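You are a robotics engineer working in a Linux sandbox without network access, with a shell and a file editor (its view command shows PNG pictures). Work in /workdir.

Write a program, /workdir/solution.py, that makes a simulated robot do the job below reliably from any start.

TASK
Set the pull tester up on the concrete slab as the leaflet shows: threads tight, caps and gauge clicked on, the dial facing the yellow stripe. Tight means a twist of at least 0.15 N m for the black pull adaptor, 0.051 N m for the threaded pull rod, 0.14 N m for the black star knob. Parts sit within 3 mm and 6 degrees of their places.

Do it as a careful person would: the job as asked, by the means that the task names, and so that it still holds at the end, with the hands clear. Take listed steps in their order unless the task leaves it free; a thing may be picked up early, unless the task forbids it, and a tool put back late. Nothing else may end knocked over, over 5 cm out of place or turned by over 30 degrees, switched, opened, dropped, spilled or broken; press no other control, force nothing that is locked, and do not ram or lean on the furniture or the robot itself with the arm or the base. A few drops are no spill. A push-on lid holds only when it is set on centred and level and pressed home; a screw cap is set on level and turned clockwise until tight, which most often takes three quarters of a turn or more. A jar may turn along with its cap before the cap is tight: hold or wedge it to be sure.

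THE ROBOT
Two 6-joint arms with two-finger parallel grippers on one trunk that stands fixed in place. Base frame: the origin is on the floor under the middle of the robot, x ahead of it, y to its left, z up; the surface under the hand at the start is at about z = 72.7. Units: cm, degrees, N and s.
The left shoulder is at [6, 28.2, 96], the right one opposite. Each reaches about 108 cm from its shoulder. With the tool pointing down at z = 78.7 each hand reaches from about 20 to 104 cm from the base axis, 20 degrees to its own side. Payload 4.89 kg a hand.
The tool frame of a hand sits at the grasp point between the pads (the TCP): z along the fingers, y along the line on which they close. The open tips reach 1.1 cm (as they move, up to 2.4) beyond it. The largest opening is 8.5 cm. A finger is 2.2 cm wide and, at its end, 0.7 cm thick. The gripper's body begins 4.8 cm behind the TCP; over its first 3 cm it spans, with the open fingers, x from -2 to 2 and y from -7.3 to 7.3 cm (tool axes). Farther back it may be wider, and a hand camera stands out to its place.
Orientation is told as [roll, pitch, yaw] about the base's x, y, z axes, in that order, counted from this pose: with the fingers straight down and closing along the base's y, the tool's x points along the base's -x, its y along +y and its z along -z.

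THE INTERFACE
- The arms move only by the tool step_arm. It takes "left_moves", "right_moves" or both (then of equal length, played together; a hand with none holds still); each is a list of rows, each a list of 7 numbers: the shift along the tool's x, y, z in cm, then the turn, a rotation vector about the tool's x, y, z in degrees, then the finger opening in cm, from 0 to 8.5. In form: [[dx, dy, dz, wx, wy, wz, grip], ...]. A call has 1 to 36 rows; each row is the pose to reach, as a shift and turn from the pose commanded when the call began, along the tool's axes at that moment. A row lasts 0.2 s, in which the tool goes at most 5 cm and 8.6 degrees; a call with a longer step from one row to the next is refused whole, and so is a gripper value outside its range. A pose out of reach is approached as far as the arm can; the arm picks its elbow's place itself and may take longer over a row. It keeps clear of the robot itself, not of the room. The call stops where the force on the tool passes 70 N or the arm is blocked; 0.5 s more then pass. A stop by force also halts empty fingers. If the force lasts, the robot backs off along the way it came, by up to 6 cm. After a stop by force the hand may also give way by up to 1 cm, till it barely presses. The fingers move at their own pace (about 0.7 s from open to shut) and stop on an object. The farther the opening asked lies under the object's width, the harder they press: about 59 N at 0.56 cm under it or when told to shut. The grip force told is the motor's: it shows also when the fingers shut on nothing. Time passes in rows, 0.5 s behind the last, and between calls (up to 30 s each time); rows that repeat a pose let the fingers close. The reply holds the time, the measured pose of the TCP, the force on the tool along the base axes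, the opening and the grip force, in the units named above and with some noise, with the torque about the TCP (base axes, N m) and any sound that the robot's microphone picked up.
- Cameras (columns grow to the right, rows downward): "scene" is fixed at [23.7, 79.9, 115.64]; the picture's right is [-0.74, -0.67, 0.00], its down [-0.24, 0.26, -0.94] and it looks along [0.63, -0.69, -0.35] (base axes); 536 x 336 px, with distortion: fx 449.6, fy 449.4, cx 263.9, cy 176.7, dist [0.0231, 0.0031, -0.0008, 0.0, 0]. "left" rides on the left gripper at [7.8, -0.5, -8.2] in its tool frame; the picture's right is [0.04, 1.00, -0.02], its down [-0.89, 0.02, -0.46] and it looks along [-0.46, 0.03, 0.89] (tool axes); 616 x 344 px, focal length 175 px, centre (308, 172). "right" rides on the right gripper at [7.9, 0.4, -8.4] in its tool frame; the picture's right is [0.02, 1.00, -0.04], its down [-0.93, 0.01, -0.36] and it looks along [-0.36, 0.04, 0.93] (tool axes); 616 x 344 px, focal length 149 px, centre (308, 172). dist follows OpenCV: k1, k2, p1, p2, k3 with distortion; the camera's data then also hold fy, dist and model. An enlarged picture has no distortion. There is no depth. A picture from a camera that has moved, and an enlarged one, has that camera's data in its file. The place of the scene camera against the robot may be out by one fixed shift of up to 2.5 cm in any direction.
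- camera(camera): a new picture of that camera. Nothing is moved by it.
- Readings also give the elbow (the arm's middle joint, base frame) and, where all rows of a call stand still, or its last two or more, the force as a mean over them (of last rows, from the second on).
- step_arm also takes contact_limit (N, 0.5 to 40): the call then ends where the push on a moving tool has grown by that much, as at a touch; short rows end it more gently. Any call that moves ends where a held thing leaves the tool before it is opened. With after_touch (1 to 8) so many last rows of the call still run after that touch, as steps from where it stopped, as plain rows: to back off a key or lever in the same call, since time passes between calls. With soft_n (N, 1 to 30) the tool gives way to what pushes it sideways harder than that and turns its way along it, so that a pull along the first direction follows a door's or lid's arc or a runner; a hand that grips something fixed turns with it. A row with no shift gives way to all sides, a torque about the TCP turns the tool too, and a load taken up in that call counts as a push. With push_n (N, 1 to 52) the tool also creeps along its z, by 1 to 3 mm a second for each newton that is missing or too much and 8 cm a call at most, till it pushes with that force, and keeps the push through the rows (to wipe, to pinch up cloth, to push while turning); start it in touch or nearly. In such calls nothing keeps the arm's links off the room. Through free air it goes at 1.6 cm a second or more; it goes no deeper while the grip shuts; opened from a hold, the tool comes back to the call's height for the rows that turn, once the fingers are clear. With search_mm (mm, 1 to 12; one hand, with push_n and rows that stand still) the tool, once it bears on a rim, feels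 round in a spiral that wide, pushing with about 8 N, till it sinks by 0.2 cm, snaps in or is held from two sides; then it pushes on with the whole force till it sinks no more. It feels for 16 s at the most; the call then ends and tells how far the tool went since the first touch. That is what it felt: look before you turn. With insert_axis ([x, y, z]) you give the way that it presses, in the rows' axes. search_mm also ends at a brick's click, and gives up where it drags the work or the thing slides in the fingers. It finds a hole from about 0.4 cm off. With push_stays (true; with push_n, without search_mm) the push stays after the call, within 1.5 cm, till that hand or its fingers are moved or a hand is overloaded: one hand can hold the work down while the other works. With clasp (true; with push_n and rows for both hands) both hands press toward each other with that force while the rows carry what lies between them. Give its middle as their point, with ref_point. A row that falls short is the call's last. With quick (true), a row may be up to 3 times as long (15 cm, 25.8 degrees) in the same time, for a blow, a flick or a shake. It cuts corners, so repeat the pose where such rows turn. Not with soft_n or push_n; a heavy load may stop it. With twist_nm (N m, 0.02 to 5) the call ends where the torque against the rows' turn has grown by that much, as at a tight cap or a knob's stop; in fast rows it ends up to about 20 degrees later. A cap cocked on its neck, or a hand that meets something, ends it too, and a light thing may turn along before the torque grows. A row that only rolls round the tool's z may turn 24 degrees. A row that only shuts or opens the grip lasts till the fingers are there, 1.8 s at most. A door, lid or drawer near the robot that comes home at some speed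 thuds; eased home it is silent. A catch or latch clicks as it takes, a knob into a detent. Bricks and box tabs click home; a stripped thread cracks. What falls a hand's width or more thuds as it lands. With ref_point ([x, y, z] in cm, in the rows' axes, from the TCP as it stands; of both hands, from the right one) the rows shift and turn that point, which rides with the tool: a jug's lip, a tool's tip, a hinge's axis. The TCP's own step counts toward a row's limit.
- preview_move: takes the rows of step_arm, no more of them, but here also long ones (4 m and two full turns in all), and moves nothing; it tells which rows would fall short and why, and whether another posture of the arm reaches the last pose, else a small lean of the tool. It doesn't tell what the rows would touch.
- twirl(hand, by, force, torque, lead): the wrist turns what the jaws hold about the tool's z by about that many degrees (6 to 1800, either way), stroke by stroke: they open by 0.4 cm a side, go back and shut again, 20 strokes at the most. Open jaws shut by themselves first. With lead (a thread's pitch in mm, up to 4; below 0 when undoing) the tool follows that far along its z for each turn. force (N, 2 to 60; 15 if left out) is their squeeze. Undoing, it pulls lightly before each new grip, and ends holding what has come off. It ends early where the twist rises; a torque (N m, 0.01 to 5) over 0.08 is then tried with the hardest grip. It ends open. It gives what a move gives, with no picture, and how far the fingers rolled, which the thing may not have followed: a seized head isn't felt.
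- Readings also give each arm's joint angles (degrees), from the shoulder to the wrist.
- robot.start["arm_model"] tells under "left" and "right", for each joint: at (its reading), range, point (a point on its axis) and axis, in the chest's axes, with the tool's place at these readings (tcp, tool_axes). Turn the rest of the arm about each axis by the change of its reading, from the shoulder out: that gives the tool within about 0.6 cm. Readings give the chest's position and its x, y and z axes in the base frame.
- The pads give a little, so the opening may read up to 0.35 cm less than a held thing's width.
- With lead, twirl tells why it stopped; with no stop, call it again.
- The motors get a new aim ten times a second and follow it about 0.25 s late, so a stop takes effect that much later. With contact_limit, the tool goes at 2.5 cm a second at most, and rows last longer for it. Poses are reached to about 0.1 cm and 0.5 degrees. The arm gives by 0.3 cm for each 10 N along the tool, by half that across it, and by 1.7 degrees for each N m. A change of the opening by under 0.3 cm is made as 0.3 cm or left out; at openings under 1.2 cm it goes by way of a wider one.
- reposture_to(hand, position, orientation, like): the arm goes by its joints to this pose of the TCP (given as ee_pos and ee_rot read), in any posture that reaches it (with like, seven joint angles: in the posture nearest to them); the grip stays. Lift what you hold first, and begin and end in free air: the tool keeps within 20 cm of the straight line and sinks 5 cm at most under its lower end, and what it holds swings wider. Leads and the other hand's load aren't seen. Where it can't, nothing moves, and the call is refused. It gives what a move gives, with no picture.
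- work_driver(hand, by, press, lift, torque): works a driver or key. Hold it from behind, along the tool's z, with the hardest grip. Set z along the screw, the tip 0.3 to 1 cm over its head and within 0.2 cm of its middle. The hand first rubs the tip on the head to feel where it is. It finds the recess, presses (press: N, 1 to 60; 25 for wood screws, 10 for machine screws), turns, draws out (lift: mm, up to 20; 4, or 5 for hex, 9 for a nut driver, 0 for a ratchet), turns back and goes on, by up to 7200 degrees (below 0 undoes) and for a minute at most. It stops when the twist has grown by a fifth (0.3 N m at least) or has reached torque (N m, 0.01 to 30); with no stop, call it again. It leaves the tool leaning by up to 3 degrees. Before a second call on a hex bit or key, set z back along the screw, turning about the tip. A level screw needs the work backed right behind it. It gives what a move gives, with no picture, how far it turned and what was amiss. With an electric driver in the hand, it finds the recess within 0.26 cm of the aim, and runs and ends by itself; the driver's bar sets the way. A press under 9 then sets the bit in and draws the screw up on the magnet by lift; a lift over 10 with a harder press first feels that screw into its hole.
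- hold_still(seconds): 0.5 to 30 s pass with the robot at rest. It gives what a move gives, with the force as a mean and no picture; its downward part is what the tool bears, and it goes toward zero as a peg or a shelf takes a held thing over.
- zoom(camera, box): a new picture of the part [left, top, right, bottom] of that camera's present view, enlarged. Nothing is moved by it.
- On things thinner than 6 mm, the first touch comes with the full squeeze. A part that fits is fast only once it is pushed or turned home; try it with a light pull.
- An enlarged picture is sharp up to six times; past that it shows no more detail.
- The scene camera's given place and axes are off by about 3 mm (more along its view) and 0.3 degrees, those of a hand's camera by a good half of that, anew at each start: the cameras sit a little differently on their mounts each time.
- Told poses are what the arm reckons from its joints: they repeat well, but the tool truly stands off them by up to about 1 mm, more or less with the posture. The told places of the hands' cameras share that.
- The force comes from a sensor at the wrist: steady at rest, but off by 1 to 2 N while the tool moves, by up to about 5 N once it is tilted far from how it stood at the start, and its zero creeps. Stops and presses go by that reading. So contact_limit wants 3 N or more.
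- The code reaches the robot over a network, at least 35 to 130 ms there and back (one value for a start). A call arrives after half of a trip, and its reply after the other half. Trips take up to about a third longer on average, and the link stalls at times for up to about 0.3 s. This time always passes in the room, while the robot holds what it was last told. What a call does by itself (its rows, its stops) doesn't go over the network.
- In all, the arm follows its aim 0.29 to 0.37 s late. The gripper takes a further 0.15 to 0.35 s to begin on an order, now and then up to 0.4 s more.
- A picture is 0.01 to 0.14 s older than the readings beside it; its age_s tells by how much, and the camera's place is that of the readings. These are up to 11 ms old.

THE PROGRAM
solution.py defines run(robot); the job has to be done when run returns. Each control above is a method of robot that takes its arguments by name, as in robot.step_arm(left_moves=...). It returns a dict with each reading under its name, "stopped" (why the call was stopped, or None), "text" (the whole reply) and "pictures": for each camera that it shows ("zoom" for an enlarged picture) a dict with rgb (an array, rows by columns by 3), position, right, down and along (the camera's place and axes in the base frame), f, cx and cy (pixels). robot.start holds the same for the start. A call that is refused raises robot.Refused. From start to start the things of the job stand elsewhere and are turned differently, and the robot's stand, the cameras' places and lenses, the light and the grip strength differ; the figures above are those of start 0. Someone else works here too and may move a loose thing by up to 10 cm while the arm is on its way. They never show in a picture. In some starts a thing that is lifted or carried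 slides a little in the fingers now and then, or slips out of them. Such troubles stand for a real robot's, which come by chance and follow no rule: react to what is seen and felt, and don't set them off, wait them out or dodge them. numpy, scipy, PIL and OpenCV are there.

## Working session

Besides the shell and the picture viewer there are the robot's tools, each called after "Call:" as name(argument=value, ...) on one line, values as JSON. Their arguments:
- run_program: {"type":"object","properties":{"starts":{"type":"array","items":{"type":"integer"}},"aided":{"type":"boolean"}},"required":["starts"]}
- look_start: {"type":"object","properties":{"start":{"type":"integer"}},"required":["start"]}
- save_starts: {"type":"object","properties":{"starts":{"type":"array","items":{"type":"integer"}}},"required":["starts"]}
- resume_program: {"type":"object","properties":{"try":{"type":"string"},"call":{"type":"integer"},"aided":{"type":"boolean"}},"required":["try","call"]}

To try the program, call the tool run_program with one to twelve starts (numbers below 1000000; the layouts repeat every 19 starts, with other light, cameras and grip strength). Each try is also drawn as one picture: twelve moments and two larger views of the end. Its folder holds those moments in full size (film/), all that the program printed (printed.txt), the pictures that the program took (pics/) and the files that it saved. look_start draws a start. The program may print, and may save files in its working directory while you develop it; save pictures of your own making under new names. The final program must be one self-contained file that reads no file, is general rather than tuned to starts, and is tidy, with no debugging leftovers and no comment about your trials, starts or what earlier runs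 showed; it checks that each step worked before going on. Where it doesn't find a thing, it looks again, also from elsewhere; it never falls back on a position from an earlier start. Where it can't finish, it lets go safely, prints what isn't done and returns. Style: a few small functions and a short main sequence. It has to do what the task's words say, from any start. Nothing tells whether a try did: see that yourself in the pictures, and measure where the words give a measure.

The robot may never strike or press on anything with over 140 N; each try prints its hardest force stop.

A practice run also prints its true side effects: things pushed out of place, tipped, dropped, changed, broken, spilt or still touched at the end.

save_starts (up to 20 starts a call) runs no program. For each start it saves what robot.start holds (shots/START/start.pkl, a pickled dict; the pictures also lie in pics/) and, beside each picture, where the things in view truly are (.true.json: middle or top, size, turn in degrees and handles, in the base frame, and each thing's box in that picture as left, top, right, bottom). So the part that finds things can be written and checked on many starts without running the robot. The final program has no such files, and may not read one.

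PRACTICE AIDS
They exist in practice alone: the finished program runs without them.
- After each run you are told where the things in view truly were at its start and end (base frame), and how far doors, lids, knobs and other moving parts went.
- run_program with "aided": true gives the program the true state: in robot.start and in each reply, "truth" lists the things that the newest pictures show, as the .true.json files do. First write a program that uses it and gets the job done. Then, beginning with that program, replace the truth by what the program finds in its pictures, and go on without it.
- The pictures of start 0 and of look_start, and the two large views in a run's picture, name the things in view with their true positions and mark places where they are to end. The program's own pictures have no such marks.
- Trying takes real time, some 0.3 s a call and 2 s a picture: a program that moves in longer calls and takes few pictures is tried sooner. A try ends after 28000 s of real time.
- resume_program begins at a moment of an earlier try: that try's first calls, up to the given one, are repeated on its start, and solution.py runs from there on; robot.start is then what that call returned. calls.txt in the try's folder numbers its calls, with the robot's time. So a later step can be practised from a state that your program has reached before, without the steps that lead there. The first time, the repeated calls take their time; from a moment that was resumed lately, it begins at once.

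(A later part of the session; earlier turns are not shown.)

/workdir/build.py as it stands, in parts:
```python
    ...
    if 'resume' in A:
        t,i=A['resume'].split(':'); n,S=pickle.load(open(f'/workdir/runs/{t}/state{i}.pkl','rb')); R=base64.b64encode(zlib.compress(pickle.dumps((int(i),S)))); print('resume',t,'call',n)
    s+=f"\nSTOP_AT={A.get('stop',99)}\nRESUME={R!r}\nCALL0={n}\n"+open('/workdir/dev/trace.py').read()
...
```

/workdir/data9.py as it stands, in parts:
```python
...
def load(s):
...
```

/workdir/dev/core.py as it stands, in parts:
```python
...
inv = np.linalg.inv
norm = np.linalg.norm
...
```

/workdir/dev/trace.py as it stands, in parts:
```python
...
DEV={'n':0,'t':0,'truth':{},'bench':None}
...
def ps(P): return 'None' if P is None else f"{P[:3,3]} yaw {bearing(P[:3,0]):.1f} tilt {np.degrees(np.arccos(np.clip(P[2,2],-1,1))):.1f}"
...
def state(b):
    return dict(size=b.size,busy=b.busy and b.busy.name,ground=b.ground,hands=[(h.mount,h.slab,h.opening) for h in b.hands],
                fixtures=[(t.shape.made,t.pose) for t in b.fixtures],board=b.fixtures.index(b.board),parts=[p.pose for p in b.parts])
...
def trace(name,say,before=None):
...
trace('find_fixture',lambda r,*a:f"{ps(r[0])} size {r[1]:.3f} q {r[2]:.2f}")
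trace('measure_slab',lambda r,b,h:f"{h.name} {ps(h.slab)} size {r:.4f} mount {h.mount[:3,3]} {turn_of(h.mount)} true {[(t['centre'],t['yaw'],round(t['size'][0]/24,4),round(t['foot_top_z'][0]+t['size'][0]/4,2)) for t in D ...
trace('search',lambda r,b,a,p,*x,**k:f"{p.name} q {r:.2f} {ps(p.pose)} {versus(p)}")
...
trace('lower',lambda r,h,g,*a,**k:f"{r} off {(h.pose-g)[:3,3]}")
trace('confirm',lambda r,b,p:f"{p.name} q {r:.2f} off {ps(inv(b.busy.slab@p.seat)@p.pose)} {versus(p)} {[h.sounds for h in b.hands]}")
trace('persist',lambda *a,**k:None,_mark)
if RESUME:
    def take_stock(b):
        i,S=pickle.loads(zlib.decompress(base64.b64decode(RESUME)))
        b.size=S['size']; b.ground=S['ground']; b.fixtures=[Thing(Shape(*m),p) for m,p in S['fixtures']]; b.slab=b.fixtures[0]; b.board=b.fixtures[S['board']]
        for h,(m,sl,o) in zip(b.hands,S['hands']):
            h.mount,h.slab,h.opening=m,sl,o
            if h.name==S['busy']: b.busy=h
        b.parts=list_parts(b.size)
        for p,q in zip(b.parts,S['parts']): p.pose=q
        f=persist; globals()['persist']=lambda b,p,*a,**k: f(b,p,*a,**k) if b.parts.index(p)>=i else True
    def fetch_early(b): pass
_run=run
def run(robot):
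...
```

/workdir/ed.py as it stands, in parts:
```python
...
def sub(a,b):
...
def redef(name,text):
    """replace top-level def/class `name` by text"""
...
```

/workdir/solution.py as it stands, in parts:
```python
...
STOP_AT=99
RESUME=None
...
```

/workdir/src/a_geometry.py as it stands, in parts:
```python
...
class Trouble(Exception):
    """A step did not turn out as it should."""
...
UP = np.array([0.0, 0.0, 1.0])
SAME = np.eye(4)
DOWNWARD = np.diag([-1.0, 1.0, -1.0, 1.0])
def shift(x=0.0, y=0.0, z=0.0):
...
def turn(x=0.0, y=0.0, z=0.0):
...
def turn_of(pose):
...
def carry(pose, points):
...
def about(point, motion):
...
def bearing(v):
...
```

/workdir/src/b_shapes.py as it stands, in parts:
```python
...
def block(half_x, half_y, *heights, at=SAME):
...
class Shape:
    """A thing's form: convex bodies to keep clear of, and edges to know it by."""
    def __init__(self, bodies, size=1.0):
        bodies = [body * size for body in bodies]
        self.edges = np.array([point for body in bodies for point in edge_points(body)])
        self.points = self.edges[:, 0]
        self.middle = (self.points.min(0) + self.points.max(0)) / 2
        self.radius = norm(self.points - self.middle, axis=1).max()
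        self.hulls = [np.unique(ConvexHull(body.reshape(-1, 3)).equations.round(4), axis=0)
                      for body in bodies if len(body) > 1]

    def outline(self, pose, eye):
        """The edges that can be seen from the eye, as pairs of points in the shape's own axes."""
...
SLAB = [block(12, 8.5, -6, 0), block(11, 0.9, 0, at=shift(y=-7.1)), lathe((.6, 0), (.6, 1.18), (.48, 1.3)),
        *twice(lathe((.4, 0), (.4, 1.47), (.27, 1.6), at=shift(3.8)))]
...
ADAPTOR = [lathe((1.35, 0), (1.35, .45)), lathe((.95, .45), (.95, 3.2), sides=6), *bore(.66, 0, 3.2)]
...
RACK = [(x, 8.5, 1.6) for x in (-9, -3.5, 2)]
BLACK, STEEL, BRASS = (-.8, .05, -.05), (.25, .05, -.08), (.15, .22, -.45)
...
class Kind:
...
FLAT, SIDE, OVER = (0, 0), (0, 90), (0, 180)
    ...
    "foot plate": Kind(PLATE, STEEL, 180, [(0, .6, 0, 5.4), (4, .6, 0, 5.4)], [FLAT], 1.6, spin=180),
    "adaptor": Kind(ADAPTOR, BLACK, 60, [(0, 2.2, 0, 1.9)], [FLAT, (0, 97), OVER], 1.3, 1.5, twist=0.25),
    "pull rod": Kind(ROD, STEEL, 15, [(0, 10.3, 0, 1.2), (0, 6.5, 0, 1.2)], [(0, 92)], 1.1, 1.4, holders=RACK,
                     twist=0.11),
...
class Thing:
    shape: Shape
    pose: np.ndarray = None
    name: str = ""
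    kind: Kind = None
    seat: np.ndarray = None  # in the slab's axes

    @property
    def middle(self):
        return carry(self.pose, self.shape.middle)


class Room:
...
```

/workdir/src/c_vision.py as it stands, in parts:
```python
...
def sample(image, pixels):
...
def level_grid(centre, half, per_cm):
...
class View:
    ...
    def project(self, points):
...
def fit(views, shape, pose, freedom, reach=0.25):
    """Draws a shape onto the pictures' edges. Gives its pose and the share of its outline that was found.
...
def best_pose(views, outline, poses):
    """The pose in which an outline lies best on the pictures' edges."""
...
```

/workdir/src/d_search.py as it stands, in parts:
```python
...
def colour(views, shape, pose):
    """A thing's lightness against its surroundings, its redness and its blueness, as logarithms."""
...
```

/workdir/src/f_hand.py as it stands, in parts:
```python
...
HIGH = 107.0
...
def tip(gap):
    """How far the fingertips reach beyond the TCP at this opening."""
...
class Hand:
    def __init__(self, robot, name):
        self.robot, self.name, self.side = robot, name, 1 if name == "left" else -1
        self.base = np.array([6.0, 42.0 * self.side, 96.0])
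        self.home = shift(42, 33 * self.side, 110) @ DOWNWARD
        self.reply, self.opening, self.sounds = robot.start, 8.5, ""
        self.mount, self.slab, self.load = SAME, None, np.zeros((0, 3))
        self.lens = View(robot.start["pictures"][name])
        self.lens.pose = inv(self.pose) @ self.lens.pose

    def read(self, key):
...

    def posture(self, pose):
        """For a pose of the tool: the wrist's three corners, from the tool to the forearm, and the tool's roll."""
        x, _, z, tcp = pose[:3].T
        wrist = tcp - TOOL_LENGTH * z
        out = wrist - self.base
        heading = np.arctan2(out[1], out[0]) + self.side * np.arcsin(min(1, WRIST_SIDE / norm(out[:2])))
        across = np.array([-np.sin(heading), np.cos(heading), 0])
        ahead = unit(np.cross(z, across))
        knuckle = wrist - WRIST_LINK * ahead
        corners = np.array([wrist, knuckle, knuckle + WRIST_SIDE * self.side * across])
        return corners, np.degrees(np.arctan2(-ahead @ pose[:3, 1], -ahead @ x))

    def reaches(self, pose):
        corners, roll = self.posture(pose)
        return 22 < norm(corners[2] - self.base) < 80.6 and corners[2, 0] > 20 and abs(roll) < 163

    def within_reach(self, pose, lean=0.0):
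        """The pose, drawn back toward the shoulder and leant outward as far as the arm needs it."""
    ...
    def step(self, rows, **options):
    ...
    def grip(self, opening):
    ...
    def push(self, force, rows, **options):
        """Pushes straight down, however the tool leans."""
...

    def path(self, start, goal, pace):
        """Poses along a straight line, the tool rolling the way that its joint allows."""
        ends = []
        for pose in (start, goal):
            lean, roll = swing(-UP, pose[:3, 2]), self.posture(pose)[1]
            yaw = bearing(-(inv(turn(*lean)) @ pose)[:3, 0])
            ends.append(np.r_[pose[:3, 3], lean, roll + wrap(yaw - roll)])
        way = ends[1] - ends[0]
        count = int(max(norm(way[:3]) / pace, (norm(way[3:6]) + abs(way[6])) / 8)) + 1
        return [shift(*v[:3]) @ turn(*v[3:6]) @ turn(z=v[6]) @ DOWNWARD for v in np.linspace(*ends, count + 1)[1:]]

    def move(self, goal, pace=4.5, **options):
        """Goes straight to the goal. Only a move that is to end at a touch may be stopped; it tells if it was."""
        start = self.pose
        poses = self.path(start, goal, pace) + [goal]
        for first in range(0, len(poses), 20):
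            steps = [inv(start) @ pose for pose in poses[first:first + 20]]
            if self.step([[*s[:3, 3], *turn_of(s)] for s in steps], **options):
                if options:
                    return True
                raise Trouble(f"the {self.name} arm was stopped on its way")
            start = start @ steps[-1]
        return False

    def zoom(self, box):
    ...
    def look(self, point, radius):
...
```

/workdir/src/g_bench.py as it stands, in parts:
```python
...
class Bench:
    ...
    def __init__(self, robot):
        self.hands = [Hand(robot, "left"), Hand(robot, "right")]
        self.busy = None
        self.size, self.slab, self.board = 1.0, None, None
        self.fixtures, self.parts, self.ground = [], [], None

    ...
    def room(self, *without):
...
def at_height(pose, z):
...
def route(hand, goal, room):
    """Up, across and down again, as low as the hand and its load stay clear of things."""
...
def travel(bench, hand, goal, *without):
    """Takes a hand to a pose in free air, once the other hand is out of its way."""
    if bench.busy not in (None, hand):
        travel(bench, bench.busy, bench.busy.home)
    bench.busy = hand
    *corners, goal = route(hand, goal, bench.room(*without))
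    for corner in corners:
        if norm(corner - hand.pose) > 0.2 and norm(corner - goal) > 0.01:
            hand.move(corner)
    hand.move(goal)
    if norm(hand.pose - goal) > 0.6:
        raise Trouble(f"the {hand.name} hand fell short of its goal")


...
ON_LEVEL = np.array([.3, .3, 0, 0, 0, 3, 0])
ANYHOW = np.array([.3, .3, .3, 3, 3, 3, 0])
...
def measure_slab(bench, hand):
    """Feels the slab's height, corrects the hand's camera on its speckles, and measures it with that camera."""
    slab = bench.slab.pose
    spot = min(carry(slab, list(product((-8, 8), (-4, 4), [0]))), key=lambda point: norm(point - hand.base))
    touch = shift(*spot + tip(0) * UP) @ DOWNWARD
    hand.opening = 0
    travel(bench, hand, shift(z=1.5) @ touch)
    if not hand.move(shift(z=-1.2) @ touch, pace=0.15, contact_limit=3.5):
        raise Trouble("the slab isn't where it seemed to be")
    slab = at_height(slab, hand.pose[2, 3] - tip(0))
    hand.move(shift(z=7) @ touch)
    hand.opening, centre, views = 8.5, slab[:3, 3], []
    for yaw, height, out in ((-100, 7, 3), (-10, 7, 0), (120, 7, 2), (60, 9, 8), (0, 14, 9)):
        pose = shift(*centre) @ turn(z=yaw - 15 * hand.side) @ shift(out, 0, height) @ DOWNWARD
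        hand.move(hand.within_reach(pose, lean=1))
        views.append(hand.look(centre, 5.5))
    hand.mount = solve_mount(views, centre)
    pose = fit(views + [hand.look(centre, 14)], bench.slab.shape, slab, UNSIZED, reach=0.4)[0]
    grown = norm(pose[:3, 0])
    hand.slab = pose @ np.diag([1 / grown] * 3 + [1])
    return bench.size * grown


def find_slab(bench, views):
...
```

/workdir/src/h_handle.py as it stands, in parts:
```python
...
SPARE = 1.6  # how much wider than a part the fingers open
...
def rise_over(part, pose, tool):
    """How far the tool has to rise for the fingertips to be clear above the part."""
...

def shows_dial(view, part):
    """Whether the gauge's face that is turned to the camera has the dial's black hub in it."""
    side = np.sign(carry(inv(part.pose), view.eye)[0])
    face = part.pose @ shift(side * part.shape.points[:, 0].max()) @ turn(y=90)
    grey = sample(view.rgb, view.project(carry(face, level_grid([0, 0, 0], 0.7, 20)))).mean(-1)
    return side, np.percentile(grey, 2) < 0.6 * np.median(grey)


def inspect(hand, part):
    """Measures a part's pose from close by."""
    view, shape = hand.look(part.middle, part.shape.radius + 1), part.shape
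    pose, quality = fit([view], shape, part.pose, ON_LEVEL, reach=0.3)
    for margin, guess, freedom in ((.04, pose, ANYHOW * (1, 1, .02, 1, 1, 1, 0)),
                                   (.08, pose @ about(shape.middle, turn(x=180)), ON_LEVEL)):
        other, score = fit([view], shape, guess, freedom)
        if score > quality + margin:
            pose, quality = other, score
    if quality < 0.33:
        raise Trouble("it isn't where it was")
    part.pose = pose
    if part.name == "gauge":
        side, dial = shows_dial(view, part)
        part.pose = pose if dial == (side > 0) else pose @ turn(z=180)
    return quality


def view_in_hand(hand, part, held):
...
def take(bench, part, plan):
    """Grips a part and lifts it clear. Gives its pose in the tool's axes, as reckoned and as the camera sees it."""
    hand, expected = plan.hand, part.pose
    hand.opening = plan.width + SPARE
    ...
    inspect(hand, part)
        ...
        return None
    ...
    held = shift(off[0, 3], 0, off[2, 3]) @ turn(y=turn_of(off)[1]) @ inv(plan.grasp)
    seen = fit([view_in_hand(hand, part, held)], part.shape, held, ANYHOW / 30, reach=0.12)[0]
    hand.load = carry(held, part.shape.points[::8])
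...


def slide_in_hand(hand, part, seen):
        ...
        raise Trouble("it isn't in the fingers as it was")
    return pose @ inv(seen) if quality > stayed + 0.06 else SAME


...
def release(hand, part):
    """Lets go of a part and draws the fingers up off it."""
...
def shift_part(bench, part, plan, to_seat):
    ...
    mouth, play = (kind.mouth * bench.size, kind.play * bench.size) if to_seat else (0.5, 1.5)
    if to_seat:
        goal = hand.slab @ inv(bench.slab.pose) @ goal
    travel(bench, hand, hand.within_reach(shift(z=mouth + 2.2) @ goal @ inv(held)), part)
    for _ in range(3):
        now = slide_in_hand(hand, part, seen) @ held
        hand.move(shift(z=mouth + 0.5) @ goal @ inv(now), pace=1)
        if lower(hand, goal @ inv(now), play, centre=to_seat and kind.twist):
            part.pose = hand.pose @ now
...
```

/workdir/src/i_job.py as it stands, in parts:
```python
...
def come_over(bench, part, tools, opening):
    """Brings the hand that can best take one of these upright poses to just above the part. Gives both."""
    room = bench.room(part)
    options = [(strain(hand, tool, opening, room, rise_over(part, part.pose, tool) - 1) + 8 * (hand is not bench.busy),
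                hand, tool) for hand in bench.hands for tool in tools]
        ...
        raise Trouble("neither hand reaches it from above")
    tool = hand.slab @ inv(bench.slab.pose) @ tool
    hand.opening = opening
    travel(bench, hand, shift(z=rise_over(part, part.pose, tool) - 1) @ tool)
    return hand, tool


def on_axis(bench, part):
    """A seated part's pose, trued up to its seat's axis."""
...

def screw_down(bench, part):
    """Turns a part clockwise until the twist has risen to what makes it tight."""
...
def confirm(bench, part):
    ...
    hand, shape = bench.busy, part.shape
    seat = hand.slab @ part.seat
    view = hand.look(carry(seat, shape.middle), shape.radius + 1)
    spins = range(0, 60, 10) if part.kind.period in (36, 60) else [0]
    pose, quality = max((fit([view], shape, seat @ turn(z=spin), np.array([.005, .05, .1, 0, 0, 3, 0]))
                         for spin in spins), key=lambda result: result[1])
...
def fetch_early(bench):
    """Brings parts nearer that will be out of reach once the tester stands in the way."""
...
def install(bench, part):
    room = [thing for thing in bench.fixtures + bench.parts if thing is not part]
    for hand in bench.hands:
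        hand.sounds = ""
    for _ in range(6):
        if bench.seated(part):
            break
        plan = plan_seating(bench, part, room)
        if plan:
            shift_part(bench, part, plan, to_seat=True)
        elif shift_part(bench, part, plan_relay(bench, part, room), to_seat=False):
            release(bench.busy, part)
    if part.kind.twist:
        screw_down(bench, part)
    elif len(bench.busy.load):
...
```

```bash
cd /workdir && cut -c1-260 runs/015_start5/log.txt
```

```text
    [('adaptor', [69.2, 9.2, 80.2], 161.0, 0), ('rod', [69.3, 9.2, 87.7], -36.0, 1), ('slab', [69.2, 9.2, 76.7], -140.0, 0)]
0,0 488.6 [69.16  9.19 92.22] [-0.1 -0.1 23.2] F [-0.2  0.1 -0.1] T -0.01 g 1.09 59.5 stopped in row 6 (right hand): the force on the tool changed  
0.15,0 492.6 [69.33  9.14 92.22] [ 0.2  0.  22.7] F [ 0.2  0.1 -0.1] T -0.01 g 1.09 59.8 stopped in row 6 (right hand): the force on the tool changed  
0.25,0 496.6 [69.36  9.18 92.26] [-0.2 -0.2 23.2] F [-0.8 -0.4 -0.1] T 0.0 g 1.09 59.4 stopped in row 6 (right hand): the force on the tool changed  
0.35,0 500.5 [69.43  9.19 92.26] [ 0.  -0.1 23.1] F [-0.6  0.  -0.1] T -0.01 g 1.09 59.7 stopped in row 6 (right hand): the force on the tool changed  
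0.5,0 504.3 [69.69  9.17 92.44] [-0.1 -0.1 22.6] F [0.  0.5 0.3] T -0.01 g 1.09 60.0 stopped in row 5 (right hand): the force on the tool changed  
-0.15,0 508.2 [68.96  9.19 92.45] [-0.1 -0.1 23.2] F [-0.3 -0.4  0.4] T -0.01 g 1.09 59.3 stopped in row 6 (right hand): the force on the tool changed  
-0.25,0 512.1 [68.88  9.18 92.44] [-0.1 -0.1 23.2] F [-0.4 -0.1  0.1] T -0.01 g 1.09 59.9 stopped in row 6 (right hand): the force on the tool changed  
-0.35,0 516.1 [68.82  9.21 92.43] [-0.1 -0.1 23.2] F [-0.7 -0.2  0.5] T 0.0 g 1.09 60.1 stopped in row 6 (right hand): the force on the tool changed  
0,0.2 520.0 [69.24  9.36 92.43] [ 0.4  0.  23.2] F [-0.3  0.2  0.1] T -0.02 g 1.09 60.1 stopped in row 5 (right hand): the force on the tool changed  
0,0.3 524.0 [69.16  9.51 92.43] [ 0.   0.  22.8] F [-0.1 -0.2  0.2] T -0.01 g 1.09 59.8 stopped in row 6 (right hand): the force on the tool changed  
0,-0.2 527.9 [69.15  9.02 92.43] [ 0.   0.  22.8] F [-0.1  0.3  0.7] T -0.01 g 1.09 60.1 stopped in row 5 (right hand): the force on the tool changed  
0,-0.3 531.8 [69.16  8.9  92.43] [ 0.  -0.1 23.3] F [ 0.4 -0.2  0.4] T -0.02 g 1.09 59.9 stopped in row 6 (right hand): the force on the tool changed  
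er_gap: 1.09
right_grip_force: 59.3
right_joint angles: [29.3, 47.8, 0.0, 53.3, 101.2, 90.0, 6.5]
right_elbow: [33.11, -25.98, 124.59]
right joints allow a turn about the tool's z of: [160.0, -180.0]
chest position: [0.01, -0.01, 95.99]
chest axes: [[1.0, 0.0, 0.0], [0.0, 1.0, 0.0], [0.0, 0.0, 1.0]]
stopped in row 6 (right hand): the force on the tool changed by as much as was asked; the commanded pose now lies on the row's line, as far along as the tool got
    [('rod', [69.6, 9.2, 87.2], -38.0, 0), ('slab', [69.6, 9.2, 76.7], -140.0, 0)]
search 553.1 [69.57  9.14 92.28] [ 0.3  0.1 22. ] F [-1.1  0.5  7. ] T -0.01 g 1.09 59.7   ['ch: [0.04, -0.03, 0.0]']
    [('rod', [69.6, 9.2, 87.2], -38.0, 0), ('slab', [69.6, 9.2, 76.7], -140.0, 0)]
grip 555.6 [69.54  9.15 92.26] [ 0.2  0.1 22. ] F [-0.2 -0.1 -0.6] T -0.02 g 1.09 29.8   
roll 563.6 [69.61  9.23 92.19] [ -0.1   0.4 -96.8] F [-0.6  2.   6.5] T -0.01 g 1.09 29.6   
    [('rod', [69.6, 9.2, 87.1], -157.0, 0)]
grip 570.3 [69.6   9.15 91.79] [ 0.2  0.  83. ] F [-0.5 -0.2  0.3] T -0.01 g 1.09 28.3   
roll 578.6 [69.61  9.2  91.74] [ -0.2   0.4 -96.9] F [0.7 4.  0.1] T -0.01 g 1.09 28.1   
roll 588.4 [69.59  9.17 91.73] [ 0.1 -0.2 49.9] F [-0.1 -0.1 -0.2] T -0.01 g 1.09 27.9 stopped in row 8 (right hand): the torque grew by the amount  
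hard 590.1 [69.59  9.17 91.73] [ 0.1 -0.2 49.9] F [ 0.  -0.1 -0.1] T -0.01 g 1.09 58.0   
    [('rod', [69.6, 9.2, 87.0], -10.0, 0), ('slab', [69.6, 9.2, 76.7], -140.0, 0)]
creep 591.1 [69.59  9.17 91.73] [ 0.1 -0.2 48.8] F [-0.3 -0.5 -0.5] T 0.0 g 1.09 57.9   
creep 592.1 [69.58  9.17 91.73] [ 0.1 -0.2 47.9] F [-0.3 -0.6 -0.4] T -0.01 g 1.09 57.7   
creep 593.0 [69.58  9.18 91.73] [ 0.1 -0.2 46.8] F [-0.2 -0.6 -0.1] T -0.01 g 1.09 57.9   
creep 593.9 [69.58  9.17 91.73] [ 0.1 -0.2 45.7] F [ 0.1 -0.4 -0.1] T -0.02 g 1.09 58.0   
creep 594.8 [69.58  9.18 91.73] [ 0.1 -0.2 44.9] F [-0.7 -0.6 -0.1] T -0.01 g 1.09 58.3   
creep 595.8 [69.58  9.18 91.73] [ 0.1 -0.2 43.8] F [-0.3 -0.4 -0.1] T 0.0 g 1.09 58.0   
creep 596.6 [69.58  9.18 91.73] [ 0.  -0.2 42.8] F [-0.1 -0.3 -0.2] T -0.01 g 1.09 57.5   
creep 597.6 [69.58  9.18 91.73] [ 0.  -0.2 41.8] F [ 0.2 -0.2 -0.2] T -0.02 g 1.09 57.9   
creep 598.5 [69.58  9.18 91.73] [ 0.  -0.2 40.9] F [ 0.3 -0.5 -0.3] T -0.02 g 1.09 57.5   
creep 599.4 [69.57  9.18 91.73] [ 0.  -0.2 39.8] F [-0.3 -0.1  0.1] T -0.02 g 1.09 57.7   
creep 600.3 [69.57  9.18 91.73] [ 0.  -0.2 38.8] F [-0.3 -0.5  0.3] T -0.02 g 1.09 57.7   
creep 601.2 [69.57  9.18 91.72] [ 0.  -0.2 37.8] F [-0.4 -0.4  0.3] T 0.0 g 1.09 57.8   
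creep 602.1 [69.57  9.18 91.72] [ 0.  -0.2 37. ] F [-0.5 -0.3  0.1] T -0.02 g 1.09 57.7   
creep 603.0 [69.57  9.18 91.72] [ 0.  -0.2 35.9] F [-1.  -0.2 -0.3] T 0.01 g 1.09 58.1   
creep 604.0 [69.57  9.18 91.72] [ 0.  -0.2 34.9] F [-0.4 -0.2 -0.2] T -0.02 g 1.09 57.7   
creep 604.9 [69.57  9.18 91.72] [ 0.  -0.2 33.9] F [-0.1 -0.5  0.1] T -0.01 g 1.09 58.0   
open 606.6 [69.57  9.18 91.72] [ 0.  -0.2 33.9] F [0.  0.1 0.1] T -0.01 g 1.95 0.0   
    [('rod', [69.6, 9.2, 87.0], -26.0, 0), ('slab', [69.6, 9.2, 76.7], -140.0, 0)]
```

```bash
cd /workdir
cat > e1.py <<'EOF'
from ed import *
# ---- hand
sub("self.home = shift(42, 33 * self.side, 110) @ DOWNWARD","self.home = shift(37, 29 * self.side, 110) @ DOWNWARD")
sub("self.mount, self.slab, self.load = SAME, None, np.zeros((0, 3))","self.mount, self.aim, self.load = SAME, self.pose, np.zeros((0, 3))")
sub("""        return 22 < norm(corners[2] - self.base) < 80.6 and corners[2, 0] > 20 and abs(roll) < 163
""","""        from_other = norm(np.vstack([corners, pose[:3, 3]])[:, :2] - self.home[:2, 3] * (1, -1), axis=1).min()
        return 22 < norm(corners[2] - self.base) < 80.6 and corners[2, 0] > 20 and abs(roll) < 163 and from_other > 21
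""")
sub("""        start = self.pose
        poses = self.path(start, goal, pace) + [goal]
""","""        off = inv(self.aim) @ self.pose
        trust = 0.3 if norm(off[:3, 3]) < 0.17 and norm(turn_of(off)) < 1 else 1
        start, self.aim = self.aim @ shift(*trust * off[:3, 3]) @ turn(*trust * turn_of(off)), goal
        poses = self.path(start, goal, pace) + [goal]
""")
sub("""    def path(self, start, goal, pace):""","""    def spin(self, angle, pace, pitch=0.0, **options):
        \"\"\"Rolls the tool clockwise, following a thread of this pitch.\"\"\"
        angles = np.linspace(0, angle, int(np.ceil(abs(angle) / pace + 1e-9)) + 1)[1:]
        return self.step([[0, 0, pitch * a / 360, 0, 0, a] for a in angles], **options)

    def path(self, start, goal, pace):""")
sub("""    def posture(self, pose):""","""    @property
    def roll(self):
        return self.posture(self.pose)[1]

    def posture(self, pose):""")
sub("""        bodies = [body * size for body in bodies]
""","""        self.bodies = bodies = [body * size for body in bodies]
""")
# ---- bench
redef('survey','''
def survey(bench):
    """Pictures of the table from high above. They go farther out only once the slab shows where the table is."""
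    xs, ys, views = np.array([38, 56, 74]), np.array([29, 10, -10, -29]), []
    if bench.slab:
        xs, ys = bench.slab.pose[0, 3] + np.array([-16, -2, 12, 26]), bench.slab.pose[1, 3] + np.array([30, 8, -15, -38])
    for hand, columns in zip(bench.hands, (ys[:2], ys[:1:-1])):
        hand.opening = 8.5
        for x, y in zip([*xs, *xs[::-1]], np.repeat(columns, len(xs))):
            travel(bench, hand, hand.within_reach(shift(x, y, HIGH) @ DOWNWARD, lean=1))
            views.append(hand.zoom(np.tile(hand.lens.size, 2) * (.21, 0, .79, .58)))
    return views
''')
sub("""    *corners, goal = route(hand, goal, bench.room(*without))
""","""    *corners, goal = route(hand, goal, bench.room(*without))
""")
sub("self.fixtures, self.parts, self.ground = [], [], None","self.fixtures = [Thing(Shape([block(200, 200, 0, 200)]), SAME)]  # until it is seen, no way is known to be free\n        self.parts, self.ground = [], None")
sub("slab = at_height(slab, hand.pose[2, 3] - tip(0))","slab = at_height(slab, hand.pose[2, 3] - tip(0) - 0.06)")
sub("""    hand.slab = pose @ np.diag([1 / grown] * 3 + [1])
    return bench.size * grown
""","""    bench.slab.pose = pose @ np.diag([1 / grown] * 3 + [1])
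    return bench.size * grown


def sight_slab(bench, hand):
    \"\"\"Measures anew where the slab stands with all that is on it, since a light push shifts it.\"\"\"
    things = [bench.slab, *filter(bench.seated, bench.parts)]
    whole = Shape([carry(thing.pose, body) for thing in things for body in thing.shape.bodies])
    motion, quality = fit([hand.look(whole.middle, 12)], whole, SAME, ON_LEVEL, reach=0.5)
    if quality < 0.25:
        raise Trouble("the slab isn't where it was")
    for thing in things:
        thing.pose = motion @ thing.pose
    return motion
""")
sub("""    for hand in bench.hands:
        hand.move(at_height(hand.pose, HIGH))
        hand.move(hand.home)
    surveys = [survey(hand) for hand in bench.hands]
    views = sum(surveys, [])
    find_slab(bench, views)
    bench.size = np.mean([measure_slab(bench, hand) for hand in reversed(bench.hands)])
    bench.slab.shape, bench.slab.pose = Shape(SLAB, bench.size), bench.busy.slab
    for hand, own in zip(bench.hands, surveys):
        for view in own:
            view.pose = view.told @ hand.mount
""","""    for hand in bench.hands:
        hand.move(at_height(hand.pose, HIGH))
        hand.move(hand.home)
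    find_slab(bench, survey(bench))
    bench.size = np.mean([measure_slab(bench, hand) for hand in reversed(bench.hands)])
    bench.slab.shape = Shape(SLAB, bench.size)
    views = survey(bench)
""")
sub("""    if bench.busy not in (None, hand):
        travel(bench, bench.busy, bench.busy.home)""","""    if bench.busy not in (None, hand):
        travel(bench, bench.busy, bench.busy.home)""")
sub('"adaptor": Kind(ADAPTOR, BLACK, 60, [(0, 2.2, 0, 1.9)], [FLAT, (0, 97), OVER], 1.3, 1.5, twist=0.25)','"adaptor": Kind(ADAPTOR, BLACK, 60, [(0, 2.2, 0, 1.9)], [FLAT, (0, 97), OVER], 1.3, 1.0, twist=0.25)')
sub("[(0, 92)], 1.1, 1.4, holders=RACK","[(0, 92)], 1.2, 1.08, holders=RACK")
# ---- handling
sub("seen = fit([view_in_hand(hand, part, held)], part.shape, held, ANYHOW / 30, reach=0.12)[0]","seen = fit([view_in_hand(hand, part, held)], part.shape, held, ANYHOW / 5, reach=0.12)[0]")
sub("return pose @ inv(seen) if quality > stayed + 0.06 else SAME","return pose @ inv(seen) if quality > stayed + 0.1 else SAME")
redef('inspect','''
def inspect(hand, part):
    """Measures a part's pose from close by."""
    views, shape = [hand.look(part.middle, 1.3 * part.shape.radius + 0.6)], part.shape
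    pose, quality = refine(views, shape, part.pose)
    for margin, guess, freedom in ((.04, pose, ANYHOW * (1, 1, .02, 1, 1, 1, 0)),
                                   (.08, pose @ about(shape.middle, turn(x=180)), ON_LEVEL)):
        other, score = fit(views, shape, guess, freedom)
        if score > quality + margin:
            pose, quality = other, score
    if quality < 0.33:
        raise Trouble("it isn't where it was")
    if part.name == "gauge":
        side, dial = shows_dial(views[0], shape, pose)
        pose = pose if dial == (side > 0) else pose @ turn(z=180)
    alike = [pose @ turn(z=spin) for spin in range(0, 360, 1 if part.kind.period == 15 else part.kind.period)]
    part.pose = min(alike, key=lambda other: norm(other - part.pose))
''')
redef('shows_dial','''
def shows_dial(view, shape, pose):
    """Which of the gauge's faces is turned to the camera, and whether it has the dial's black hub in it."""
    side = np.sign(carry(inv(pose), view.eye)[0])
    face = pose @ shift(side * shape.points[:, 0].max()) @ turn(y=90)
    grey = sample(view.rgb, view.project(carry(face, level_grid([0, 0, 0], 0.7, 20)))).mean(-1)
    return side, np.percentile(grey, 2) < 0.6 * np.median(grey)
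''')
redef('judge','''
def refine(views, shape, pose):
    """Fits a shape near a guess, trying it in all turns about the vertical."""
    pose = fit(views, shape, pose, ON_LEVEL)[0]
    spins = [about(pose[:3, 3], turn(z=yaw)) @ pose for yaw in range(0, 360, 3)]
    turned = best_pose(views, shape.outline(pose, pose[:3, 3] + 99 * UP), spins)
    return max((fit(views, shape, guess, ON_LEVEL) for guess in (pose, turned)), key=lambda result: result[1])


def judge(views, part, pose):
    """Refines a guess, and scores it by its edges and its colour."""
    pose, quality = refine(views, part.shape, pose)
    leeway = np.add((.55, .15, .15), .3 * abs(part.kind.colour[1]))
    return pose, quality - np.maximum(abs(colour(views, part.shape, pose) - part.kind.colour) - leeway, 0).sum()
''')
redef('lower','''
def lower(hand, goal, play):
    """Lowers a held part, feeling for the opening wherever it meets a rim. Tells if it got down to the goal."""
    for _ in range(4):
        hand.move(shift(z=-0.4) @ goal, pace=0.2, contact_limit=3.5)
        touch = hand.pose
        if touch[2, 3] - goal[2, 3] < play:
            return True
        hand.push(8, 3, search_mm=4)
        went = (hand.pose - touch)[:3, 3]
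        if went[2] > -0.1:
            return touch[2, 3] - goal[2, 3] < play + 0.2 and norm(went) < 0.25
        goal = shift(*went[:2]) @ goal
        hand.move(shift(z=0.05) @ hand.pose)
    return False
''')
sub("""    if to_seat:
        goal = hand.slab @ inv(bench.slab.pose) @ goal
    travel(bench, hand, hand.within_reach(shift(z=mouth + 2.2) @ goal @ inv(held)), part)
    for _ in range(3):
""","""    travel(bench, hand, hand.within_reach(shift(z=mouth + 2.2) @ goal @ inv(held)), part)
    for _ in range(3):
        if to_seat:
            goal = sight_slab(bench, hand) @ goal
""")
sub("if lower(hand, goal @ inv(now), play, centre=to_seat and kind.twist):","if lower(hand, goal @ inv(now), play):")
# ---- job
sub("""    tool = hand.slab @ inv(bench.slab.pose) @ tool
    hand.opening = opening
    travel(bench, hand, shift(z=rise_over(part, part.pose, tool) - 1) @ tool)
    return hand, tool
""","""    hand.opening, hover = opening, shift(z=rise_over(part, part.pose, tool) - 0.5)
    travel(bench, hand, hover @ tool)
    tool = sight_slab(bench, hand) @ tool
    hand.move(hover @ tool)
    return hand, tool
""")
sub("rise_over(part, part.pose, tool) - 1) + 8","rise_over(part, part.pose, tool) - .5) + 8")
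redef('screw_down','''
def tighten(hand, twist):
    """Turns on by single degrees with the hardest grip. Tells if the wrist came to feel this twist."""
    hand.grip(hand.read("finger_gap") + 0.6)
    zero = hand.read("wrist_torque")[2]
    hand.grip(0)
    for _ in range(30):
        hand.spin(0.9, 1)
        if hand.read("wrist_torque")[2] - zero > twist:
            return True
    return False


def screw_down(bench, part):
    """Turns a part clockwise, stroke by stroke and so gently that the slab stays, until it is tight."""
    hand, kind, pitch = bench.busy, part.kind, 0.18 * bench.size
    _, z, _, width = np.multiply(kind.grips[0], bench.size)
    if len(hand.load) and (hand.pose[2, 2] > -0.9997 or norm((hand.pose - part.pose)[:2, 3]) > 0.2):
        release(hand, part)
    if not len(hand.load):
        grasp = shift(z=z + tip(width) - 0.65 * bench.size) @ DOWNWARD
        tools = [on_axis(bench, part) @ turn(z=spin) @ grasp for spin in range(0, 360, kind.period)]
        hand, tool = come_over(bench, part, tools, width + SPARE)
        hand.move(tool, pace=0.4, contact_limit=6)
    hand.load, place, tight = hand.load[:0], hand.pose[:3, 3], False
    for _ in range(24):
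        stroke = np.clip(hand.roll + 110, 10, 178)
        hand.grip(width - 0.15)
        tight = hand.spin(stroke, 5, pitch, twist_nm=kind.twist / 2) and tighten(hand, kind.twist)
        if tight:
            break
        place[2] = hand.pose[2, 3]
        hand.grip(1.16 * width + 0.7)
        hand.spin(-60 * ((105 - hand.roll) // 60), 20)
        hand.move(shift(*place) @ turn(z=hand.read("ee_rot")[2]) @ DOWNWARD)
    part.pose = bench.slab.pose @ part.seat
    release(hand, part)
    if not tight:
        raise Trouble("its thread didn't come tight")
''')
sub("""    seat = hand.slab @ part.seat
""","""    sight_slab(bench, hand)
    seat = bench.slab.pose @ part.seat
""")
sub("np.array([.005, .05, .1, 0, 0, 3, 0])","np.array([.01, .01, .1, 0, 0, 3, 0])")
# ---- trace
sub("hands=[(h.mount,h.slab,h.opening) for h in b.hands]","hands=[(h.mount,h.aim,h.opening) for h in b.hands]")
sub("h.mount,h.slab,h.opening=m,sl,o","h.mount,h.aim,h.opening=m,sl,o")
sub("{h.name} {ps(h.slab)} size","{h.name} {ps(b.slab.pose)} size")
sub("inv(b.busy.slab@p.seat)","inv(b.slab.pose@p.seat)")
sub("trace('persist',","""trace('sight_slab',lambda r,b,h:f"{h.name} q {DEV['q'][-1]:.2f} moved {(b.slab.pose-inv(r)@b.slab.pose)[:2,3]} {turn_of(r)[2]:.2f} err {[(b.slab.pose[:2,3]-t['centre'][:2],round(bearing(b.slab.pose[:3,0])-t['yaw'],1)) for t in DEV['truth'].get('slab',[])[:1]]}".replace('array','').replace('np.float64',''))
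trace('tighten',lambda r,h,t:f"{r} {h.read('wrist_torque')}")
def _stock(r,b): pickle.dump((DEV['n'],state(b)),open('stateS.pkl','wb')); pickle.dump(DEV['truth'],open('truth.pkl','wb')); return None if STOP_AT>=0 else sys.exit()
trace('take_stock',_stock)
trace('persist',""")
EOF
python3 e1.py && sed -i "s/R=base64.b64encode(zlib.compress(pickle.dumps((int(i),S))))/R=base64.b64encode(zlib.compress(pickle.dumps((-1 if i=='S' else int(i),S))))/" build.py && python3 - <<'EOF'
from ed import *
sub("    def fetch_early(b): pass\n","    if pickle.loads(zlib.decompress(base64.b64decode(RESUME)))[0]>=0: fetch_early=lambda b:None\n")
EOF
python3 build.py stop=-1
```

```text
(no output)
```

Call:
run_program(starts=[10,11], aided=true)

```text
start 10: the program ran to its end; ended at 141 s after 112 calls; force stops 0; side effects: none; picture: runs/016_start10/film.png
truly, at the start (base frame, cm): tester foot plate middle [55.5, 40.2, 74.3], turned -90.0 degrees; red tester bridge middle [68.1, 53.4, 74.8], turned -108.0 degrees; blue load cell middle [79.9, 37.5, 75.1], turned -85.0 degrees; tester leg middle [84.3, -6.0, 80.2], turned 81.0 degrees; bearing washer middle [76.6, -13.9, 75.7], turned -86.0 degrees; tester leg middle [84.8, -11.7, 80.2], turned 87.0 degrees; bearing washer middle [77.2, -20.6, 75.7], turned -90.0 degrees; brass ball cage middle [76.1, -7.2, 75.7], turned 109.0 degrees; black pull adaptor middle [60.5, -35.8, 75.3], turned 41.0 degrees; threaded pull rod middle [85.2, -17.3, 81.6], turned -85.0 degrees; black star knob middle [57.1, -7.4, 75.3], turned 131.0 degrees; load gauge middle [79.7, -32.7, 74.8], turned -44.0 degrees; black leg cap middle [56.9, -20.9, 74.5], turned 40.0 degrees; black leg cap middle [98.7, -19.3, 74.5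], turned 44.0 degrees; tester parts board middle [76.3, -16.0, 75.1], turned -85.0 degrees; concrete test slab middle [73.5, 15.4, 77.6], turned -73.0 degrees
truly, at the end (base frame, cm): tester foot plate middle [55.5, 40.2, 74.3], turned -90.0 degrees; red tester bridge middle [68.1, 53.4, 74.8], turned -108.0 degrees; blue load cell middle [79.9, 37.5, 75.1], turned -85.0 degrees; tester leg middle [84.3, -6.0, 80.2], turned 81.0 degrees; bearing washer middle [76.6, -13.9, 75.7], turned -86.0 degrees; tester leg middle [84.8, -11.7, 80.2], turned 87.0 degrees; bearing washer middle [77.2, -20.6, 75.7], turned -90.0 degrees; brass ball cage middle [76.1, -7.2, 75.7], turned 109.0 degrees; black pull adaptor middle [60.5, -35.8, 75.3], turned 41.0 degrees; threaded pull rod middle [85.2, -17.3, 81.6], turned -85.0 degrees; black star knob middle [57.1, -7.4, 75.3], turned 131.0 degrees; load gauge middle [79.7, -32.7, 74.8], turned -44.0 degrees; black leg cap middle [56.9, -20.9, 74.5], turned 40.0 degrees; black leg cap middle [98.7, -19.3, 74.5], turned 44.0 degrees; concrete test slab middle [73.5, 15.4, 77.6], turned -73.0 degrees; tester parts board middle [76.3, -16.0, 75.1], turned -85.0 degrees

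start 11: the program ran to its end; ended at 137 s after 112 calls; force stops 0; side effects: none; picture: runs/016_start11/film.png
truly, at the start (base frame, cm): tester foot plate middle [28.9, 19.5, 73.2], turned -121.0 degrees; red tester bridge middle [47.8, 34.5, 73.6], turned -44.0 degrees; blue load cell middle [39.2, 48.9, 74.0], turned -106.0 degrees; tester leg middle [55.9, -19.1, 78.6], turned -125.0 degrees; bearing washer middle [48.3, -9.3, 74.5], turned -91.0 degrees; tester leg middle [55.9, -13.9, 78.6], turned -89.0 degrees; bearing washer middle [48.4, -21.5, 74.5], turned 79.0 degrees; brass ball cage middle [48.4, -15.4, 74.5], turned -89.0 degrees; black pull adaptor middle [56.3, 10.0, 74.2], turned 178.0 degrees; threaded pull rod middle [55.8, -8.7, 79.9], turned 151.0 degrees; black star knob middle [40.9, -15.3, 75.0], turned 9.0 degrees; load gauge middle [27.7, -28.9, 73.7], turned -179.0 degrees; black leg cap middle [71.6, 2.1, 73.5], turned 59.0 degrees; black leg cap middle [34.2, -36.6, 73.5], turned -135.0 degrees; concrete test slab middle [43.6, 9.5, 76.2], turned -99.0 degrees; pull tester leaflet middle [71.9, 32.7, 86.4], turned -91.0 degrees
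truly, at the end (base frame, cm): tester foot plate middle [28.9, 19.5, 73.2], turned -121.0 degrees; red tester bridge middle [47.8, 34.5, 73.6], turned -44.0 degrees; blue load cell middle [39.2, 48.9, 74.0], turned -106.0 degrees; tester leg middle [55.9, -19.1, 78.6], turned -125.0 degrees; bearing washer middle [48.3, -9.3, 74.5], turned -91.0 degrees; tester leg middle [55.9, -13.9, 78.6], turned -89.0 degrees; bearing washer middle [48.4, -21.5, 74.5], turned 79.0 degrees; brass ball cage middle [48.4, -15.4, 74.5], turned -89.0 degrees; black pull adaptor middle [56.3, 10.0, 74.2], turned 178.0 degrees; threaded pull rod middle [55.8, -8.7, 79.9], turned 151.0 degrees; black star knob middle [40.9, -15.3, 75.0], turned 9.0 degrees; load gauge middle [27.7, -28.9, 73.7], turned -179.0 degrees; black leg cap middle [71.6, 2.1, 73.5], turned 59.0 degrees; black leg cap middle [34.2, -36.6, 73.5], turned -135.0 degrees; concrete test slab middle [43.6, 9.5, 76.2], turned -99.0 degrees; tester parts board middle [47.9, -17.3, 73.9], turned -89.0 degrees
```

```bash
cd /workdir && grep -hv '^      \. ' runs/016_start1[01]/log.txt | grep -v "cap q\|washer q\|leg q" | cut -c1-200 | sed 's/\[112 t=[0-9]* /[/'; python3 build.py
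```

```text
  find_fixture [39 t=41 cpu=2.9] [73.5  15.39 79.49] yaw -72.8 tilt 0.0 size 1.031 q 0.56
  measure_slab [54 t=69 cpu=0.8] right [73.43 15.47 79.84] yaw -72.8 tilt 0.0 size 1.0316 mount [-0.05  0.29  0.19] [ 0.05 -0.29  0.25] true [([73.5, 15.4, 77.6], -73.0, 1.0333, 79.9)]
  measure_slab [71 t=100 cpu=0.8] left [73.49 15.41 79.86] yaw -72.7 tilt 0.0 size 1.0314 mount [ 0.11  0.03 -0.29] [-0.14 -0.13 -0.14] true [([73.5, 15.4, 77.6], -73.0, 1.0333, 79.9)]
  find_fixture [cpu=0.9] [ 76.32 -15.9   73.66] yaw -85.5 tilt 0.0 size 1.033 q 0.54
  find_fixture [cpu=1.6] [89.83 38.54 73.67] yaw -91.8 tilt 0.0 size 1.074 q 0.43
  search [cpu=5.0] bridge q 0.70 [68.18 53.38 73.67] yaw 71.9 tilt 0.0 err [ 0.08 -0.02 -0.04] true tilt 0
  search [cpu=3.9] foot plate q 0.71 [55.55 40.13 73.67] yaw 90.2 tilt 0.0 err [ 0.05 -0.07 -0.01] true tilt 0
  search [cpu=0.7] pull rod q 0.57 [ 85.22 -17.26  75.32] yaw 121.6 tilt 0.0 err [0.02 0.04 0.01] true tilt 0
  search [cpu=6.4] load cell q 0.59 [82.67 37.68 73.67] yaw -175.1 tilt 0.0 err [ 0.14 -0.05  0.02] true tilt 0
  search [cpu=3.9] gauge q 0.48 [ 78.83 -33.5   74.81] yaw -101.8 tilt 90.0 err [-0.63  0.35  0.01] true tilt 90
  search [cpu=1.0] star knob q 0.68 [57.12 -7.34 73.67] yaw 40.6 tilt 0.0 err [0.02 0.06 0.03] true tilt 0
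  search [cpu=1.1] adaptor q 0.48 [ 60.45 -35.75  73.67] yaw 11.5 tilt 0.0 err [-0.05  0.05  0.03] true tilt 0
  search [cpu=0.5] ball cage q 0.67 [76.12 -7.06 75.42] yaw -71.8 tilt 0.0 err [0.02 0.14 0.  ] true tilt 0
END stop
  find_fixture [36 t=37 cpu=2.7] [43.82  9.29 77.96] yaw -99.1 tilt 0.0 size 0.937 q 0.69
  measure_slab [51 t=64 cpu=0.8] right [43.61  9.49 78.32] yaw -99.3 tilt 0.0 size 0.9381 mount [0.11 0.13 0.25] [-0.11 -0.04  0.31] true [([43.6, 9.5, 76.2], -99.0, 0.9417, 78.35)]
  measure_slab [68 t=94 cpu=0.8] left [43.59  9.46 78.27] yaw -99.0 tilt 0.0 size 0.9370 mount [ 0.21 -0.05 -0.27] [ 0.1  -0.05 -0.05] true [([43.6, 9.5, 76.2], -99.0, 0.9417, 78.35)]
  find_fixture [cpu=0.9] [ 48.02 -17.27  72.64] yaw -89.5 tilt 0.0 size 0.940 q 0.61
  find_fixture [cpu=1.4] [62.03 32.92 72.5 ] yaw -91.3 tilt 0.0 size 1.037 q 0.45
  search [cpu=4.9] bridge q 0.63 [47.86 34.49 72.65] yaw 136.1 tilt 0.0 err [ 0.06 -0.01  0.03] true tilt 0
  search [cpu=3.8] foot plate q 0.65 [29.02 19.5  72.65] yaw -120.9 tilt 0.0 err [ 0.12 -0.    0.01] true tilt 0
  search [cpu=0.6] pull rod q 0.58 [55.92 -8.68 74.14] yaw 57.4 tilt 0.0 err [ 0.12  0.02 -0.04] true tilt 0
  search [cpu=6.1] load cell q 0.59 [41.62 48.13 72.65] yaw 164.4 tilt 0.0 err [ 0.11 -0.13 -0.04] true tilt 0
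  search [cpu=3.7] gauge q 0.51 [ 27.7  -27.82  73.68] yaw -157.4 tilt 90.0 err [ 0.99  1.49 -0.02] true tilt 90
  search [cpu=1.2] star knob q 0.63 [ 41.03 -15.33  73.47] yaw 38.8 tilt 0.0 err [ 0.13 -0.03 -0.02] true tilt 0
  search [cpu=1.1] adaptor q 0.51 [56.34  9.97 72.65] yaw -34.7 tilt 0.0 err [ 0.04 -0.03 -0.05] true tilt 0
  search [cpu=0.5] ball cage q 0.66 [ 48.39 -15.31  74.23] yaw -53.9 tilt 0.0 err [-0.01  0.09 -0.01] true tilt 0
END stop
```

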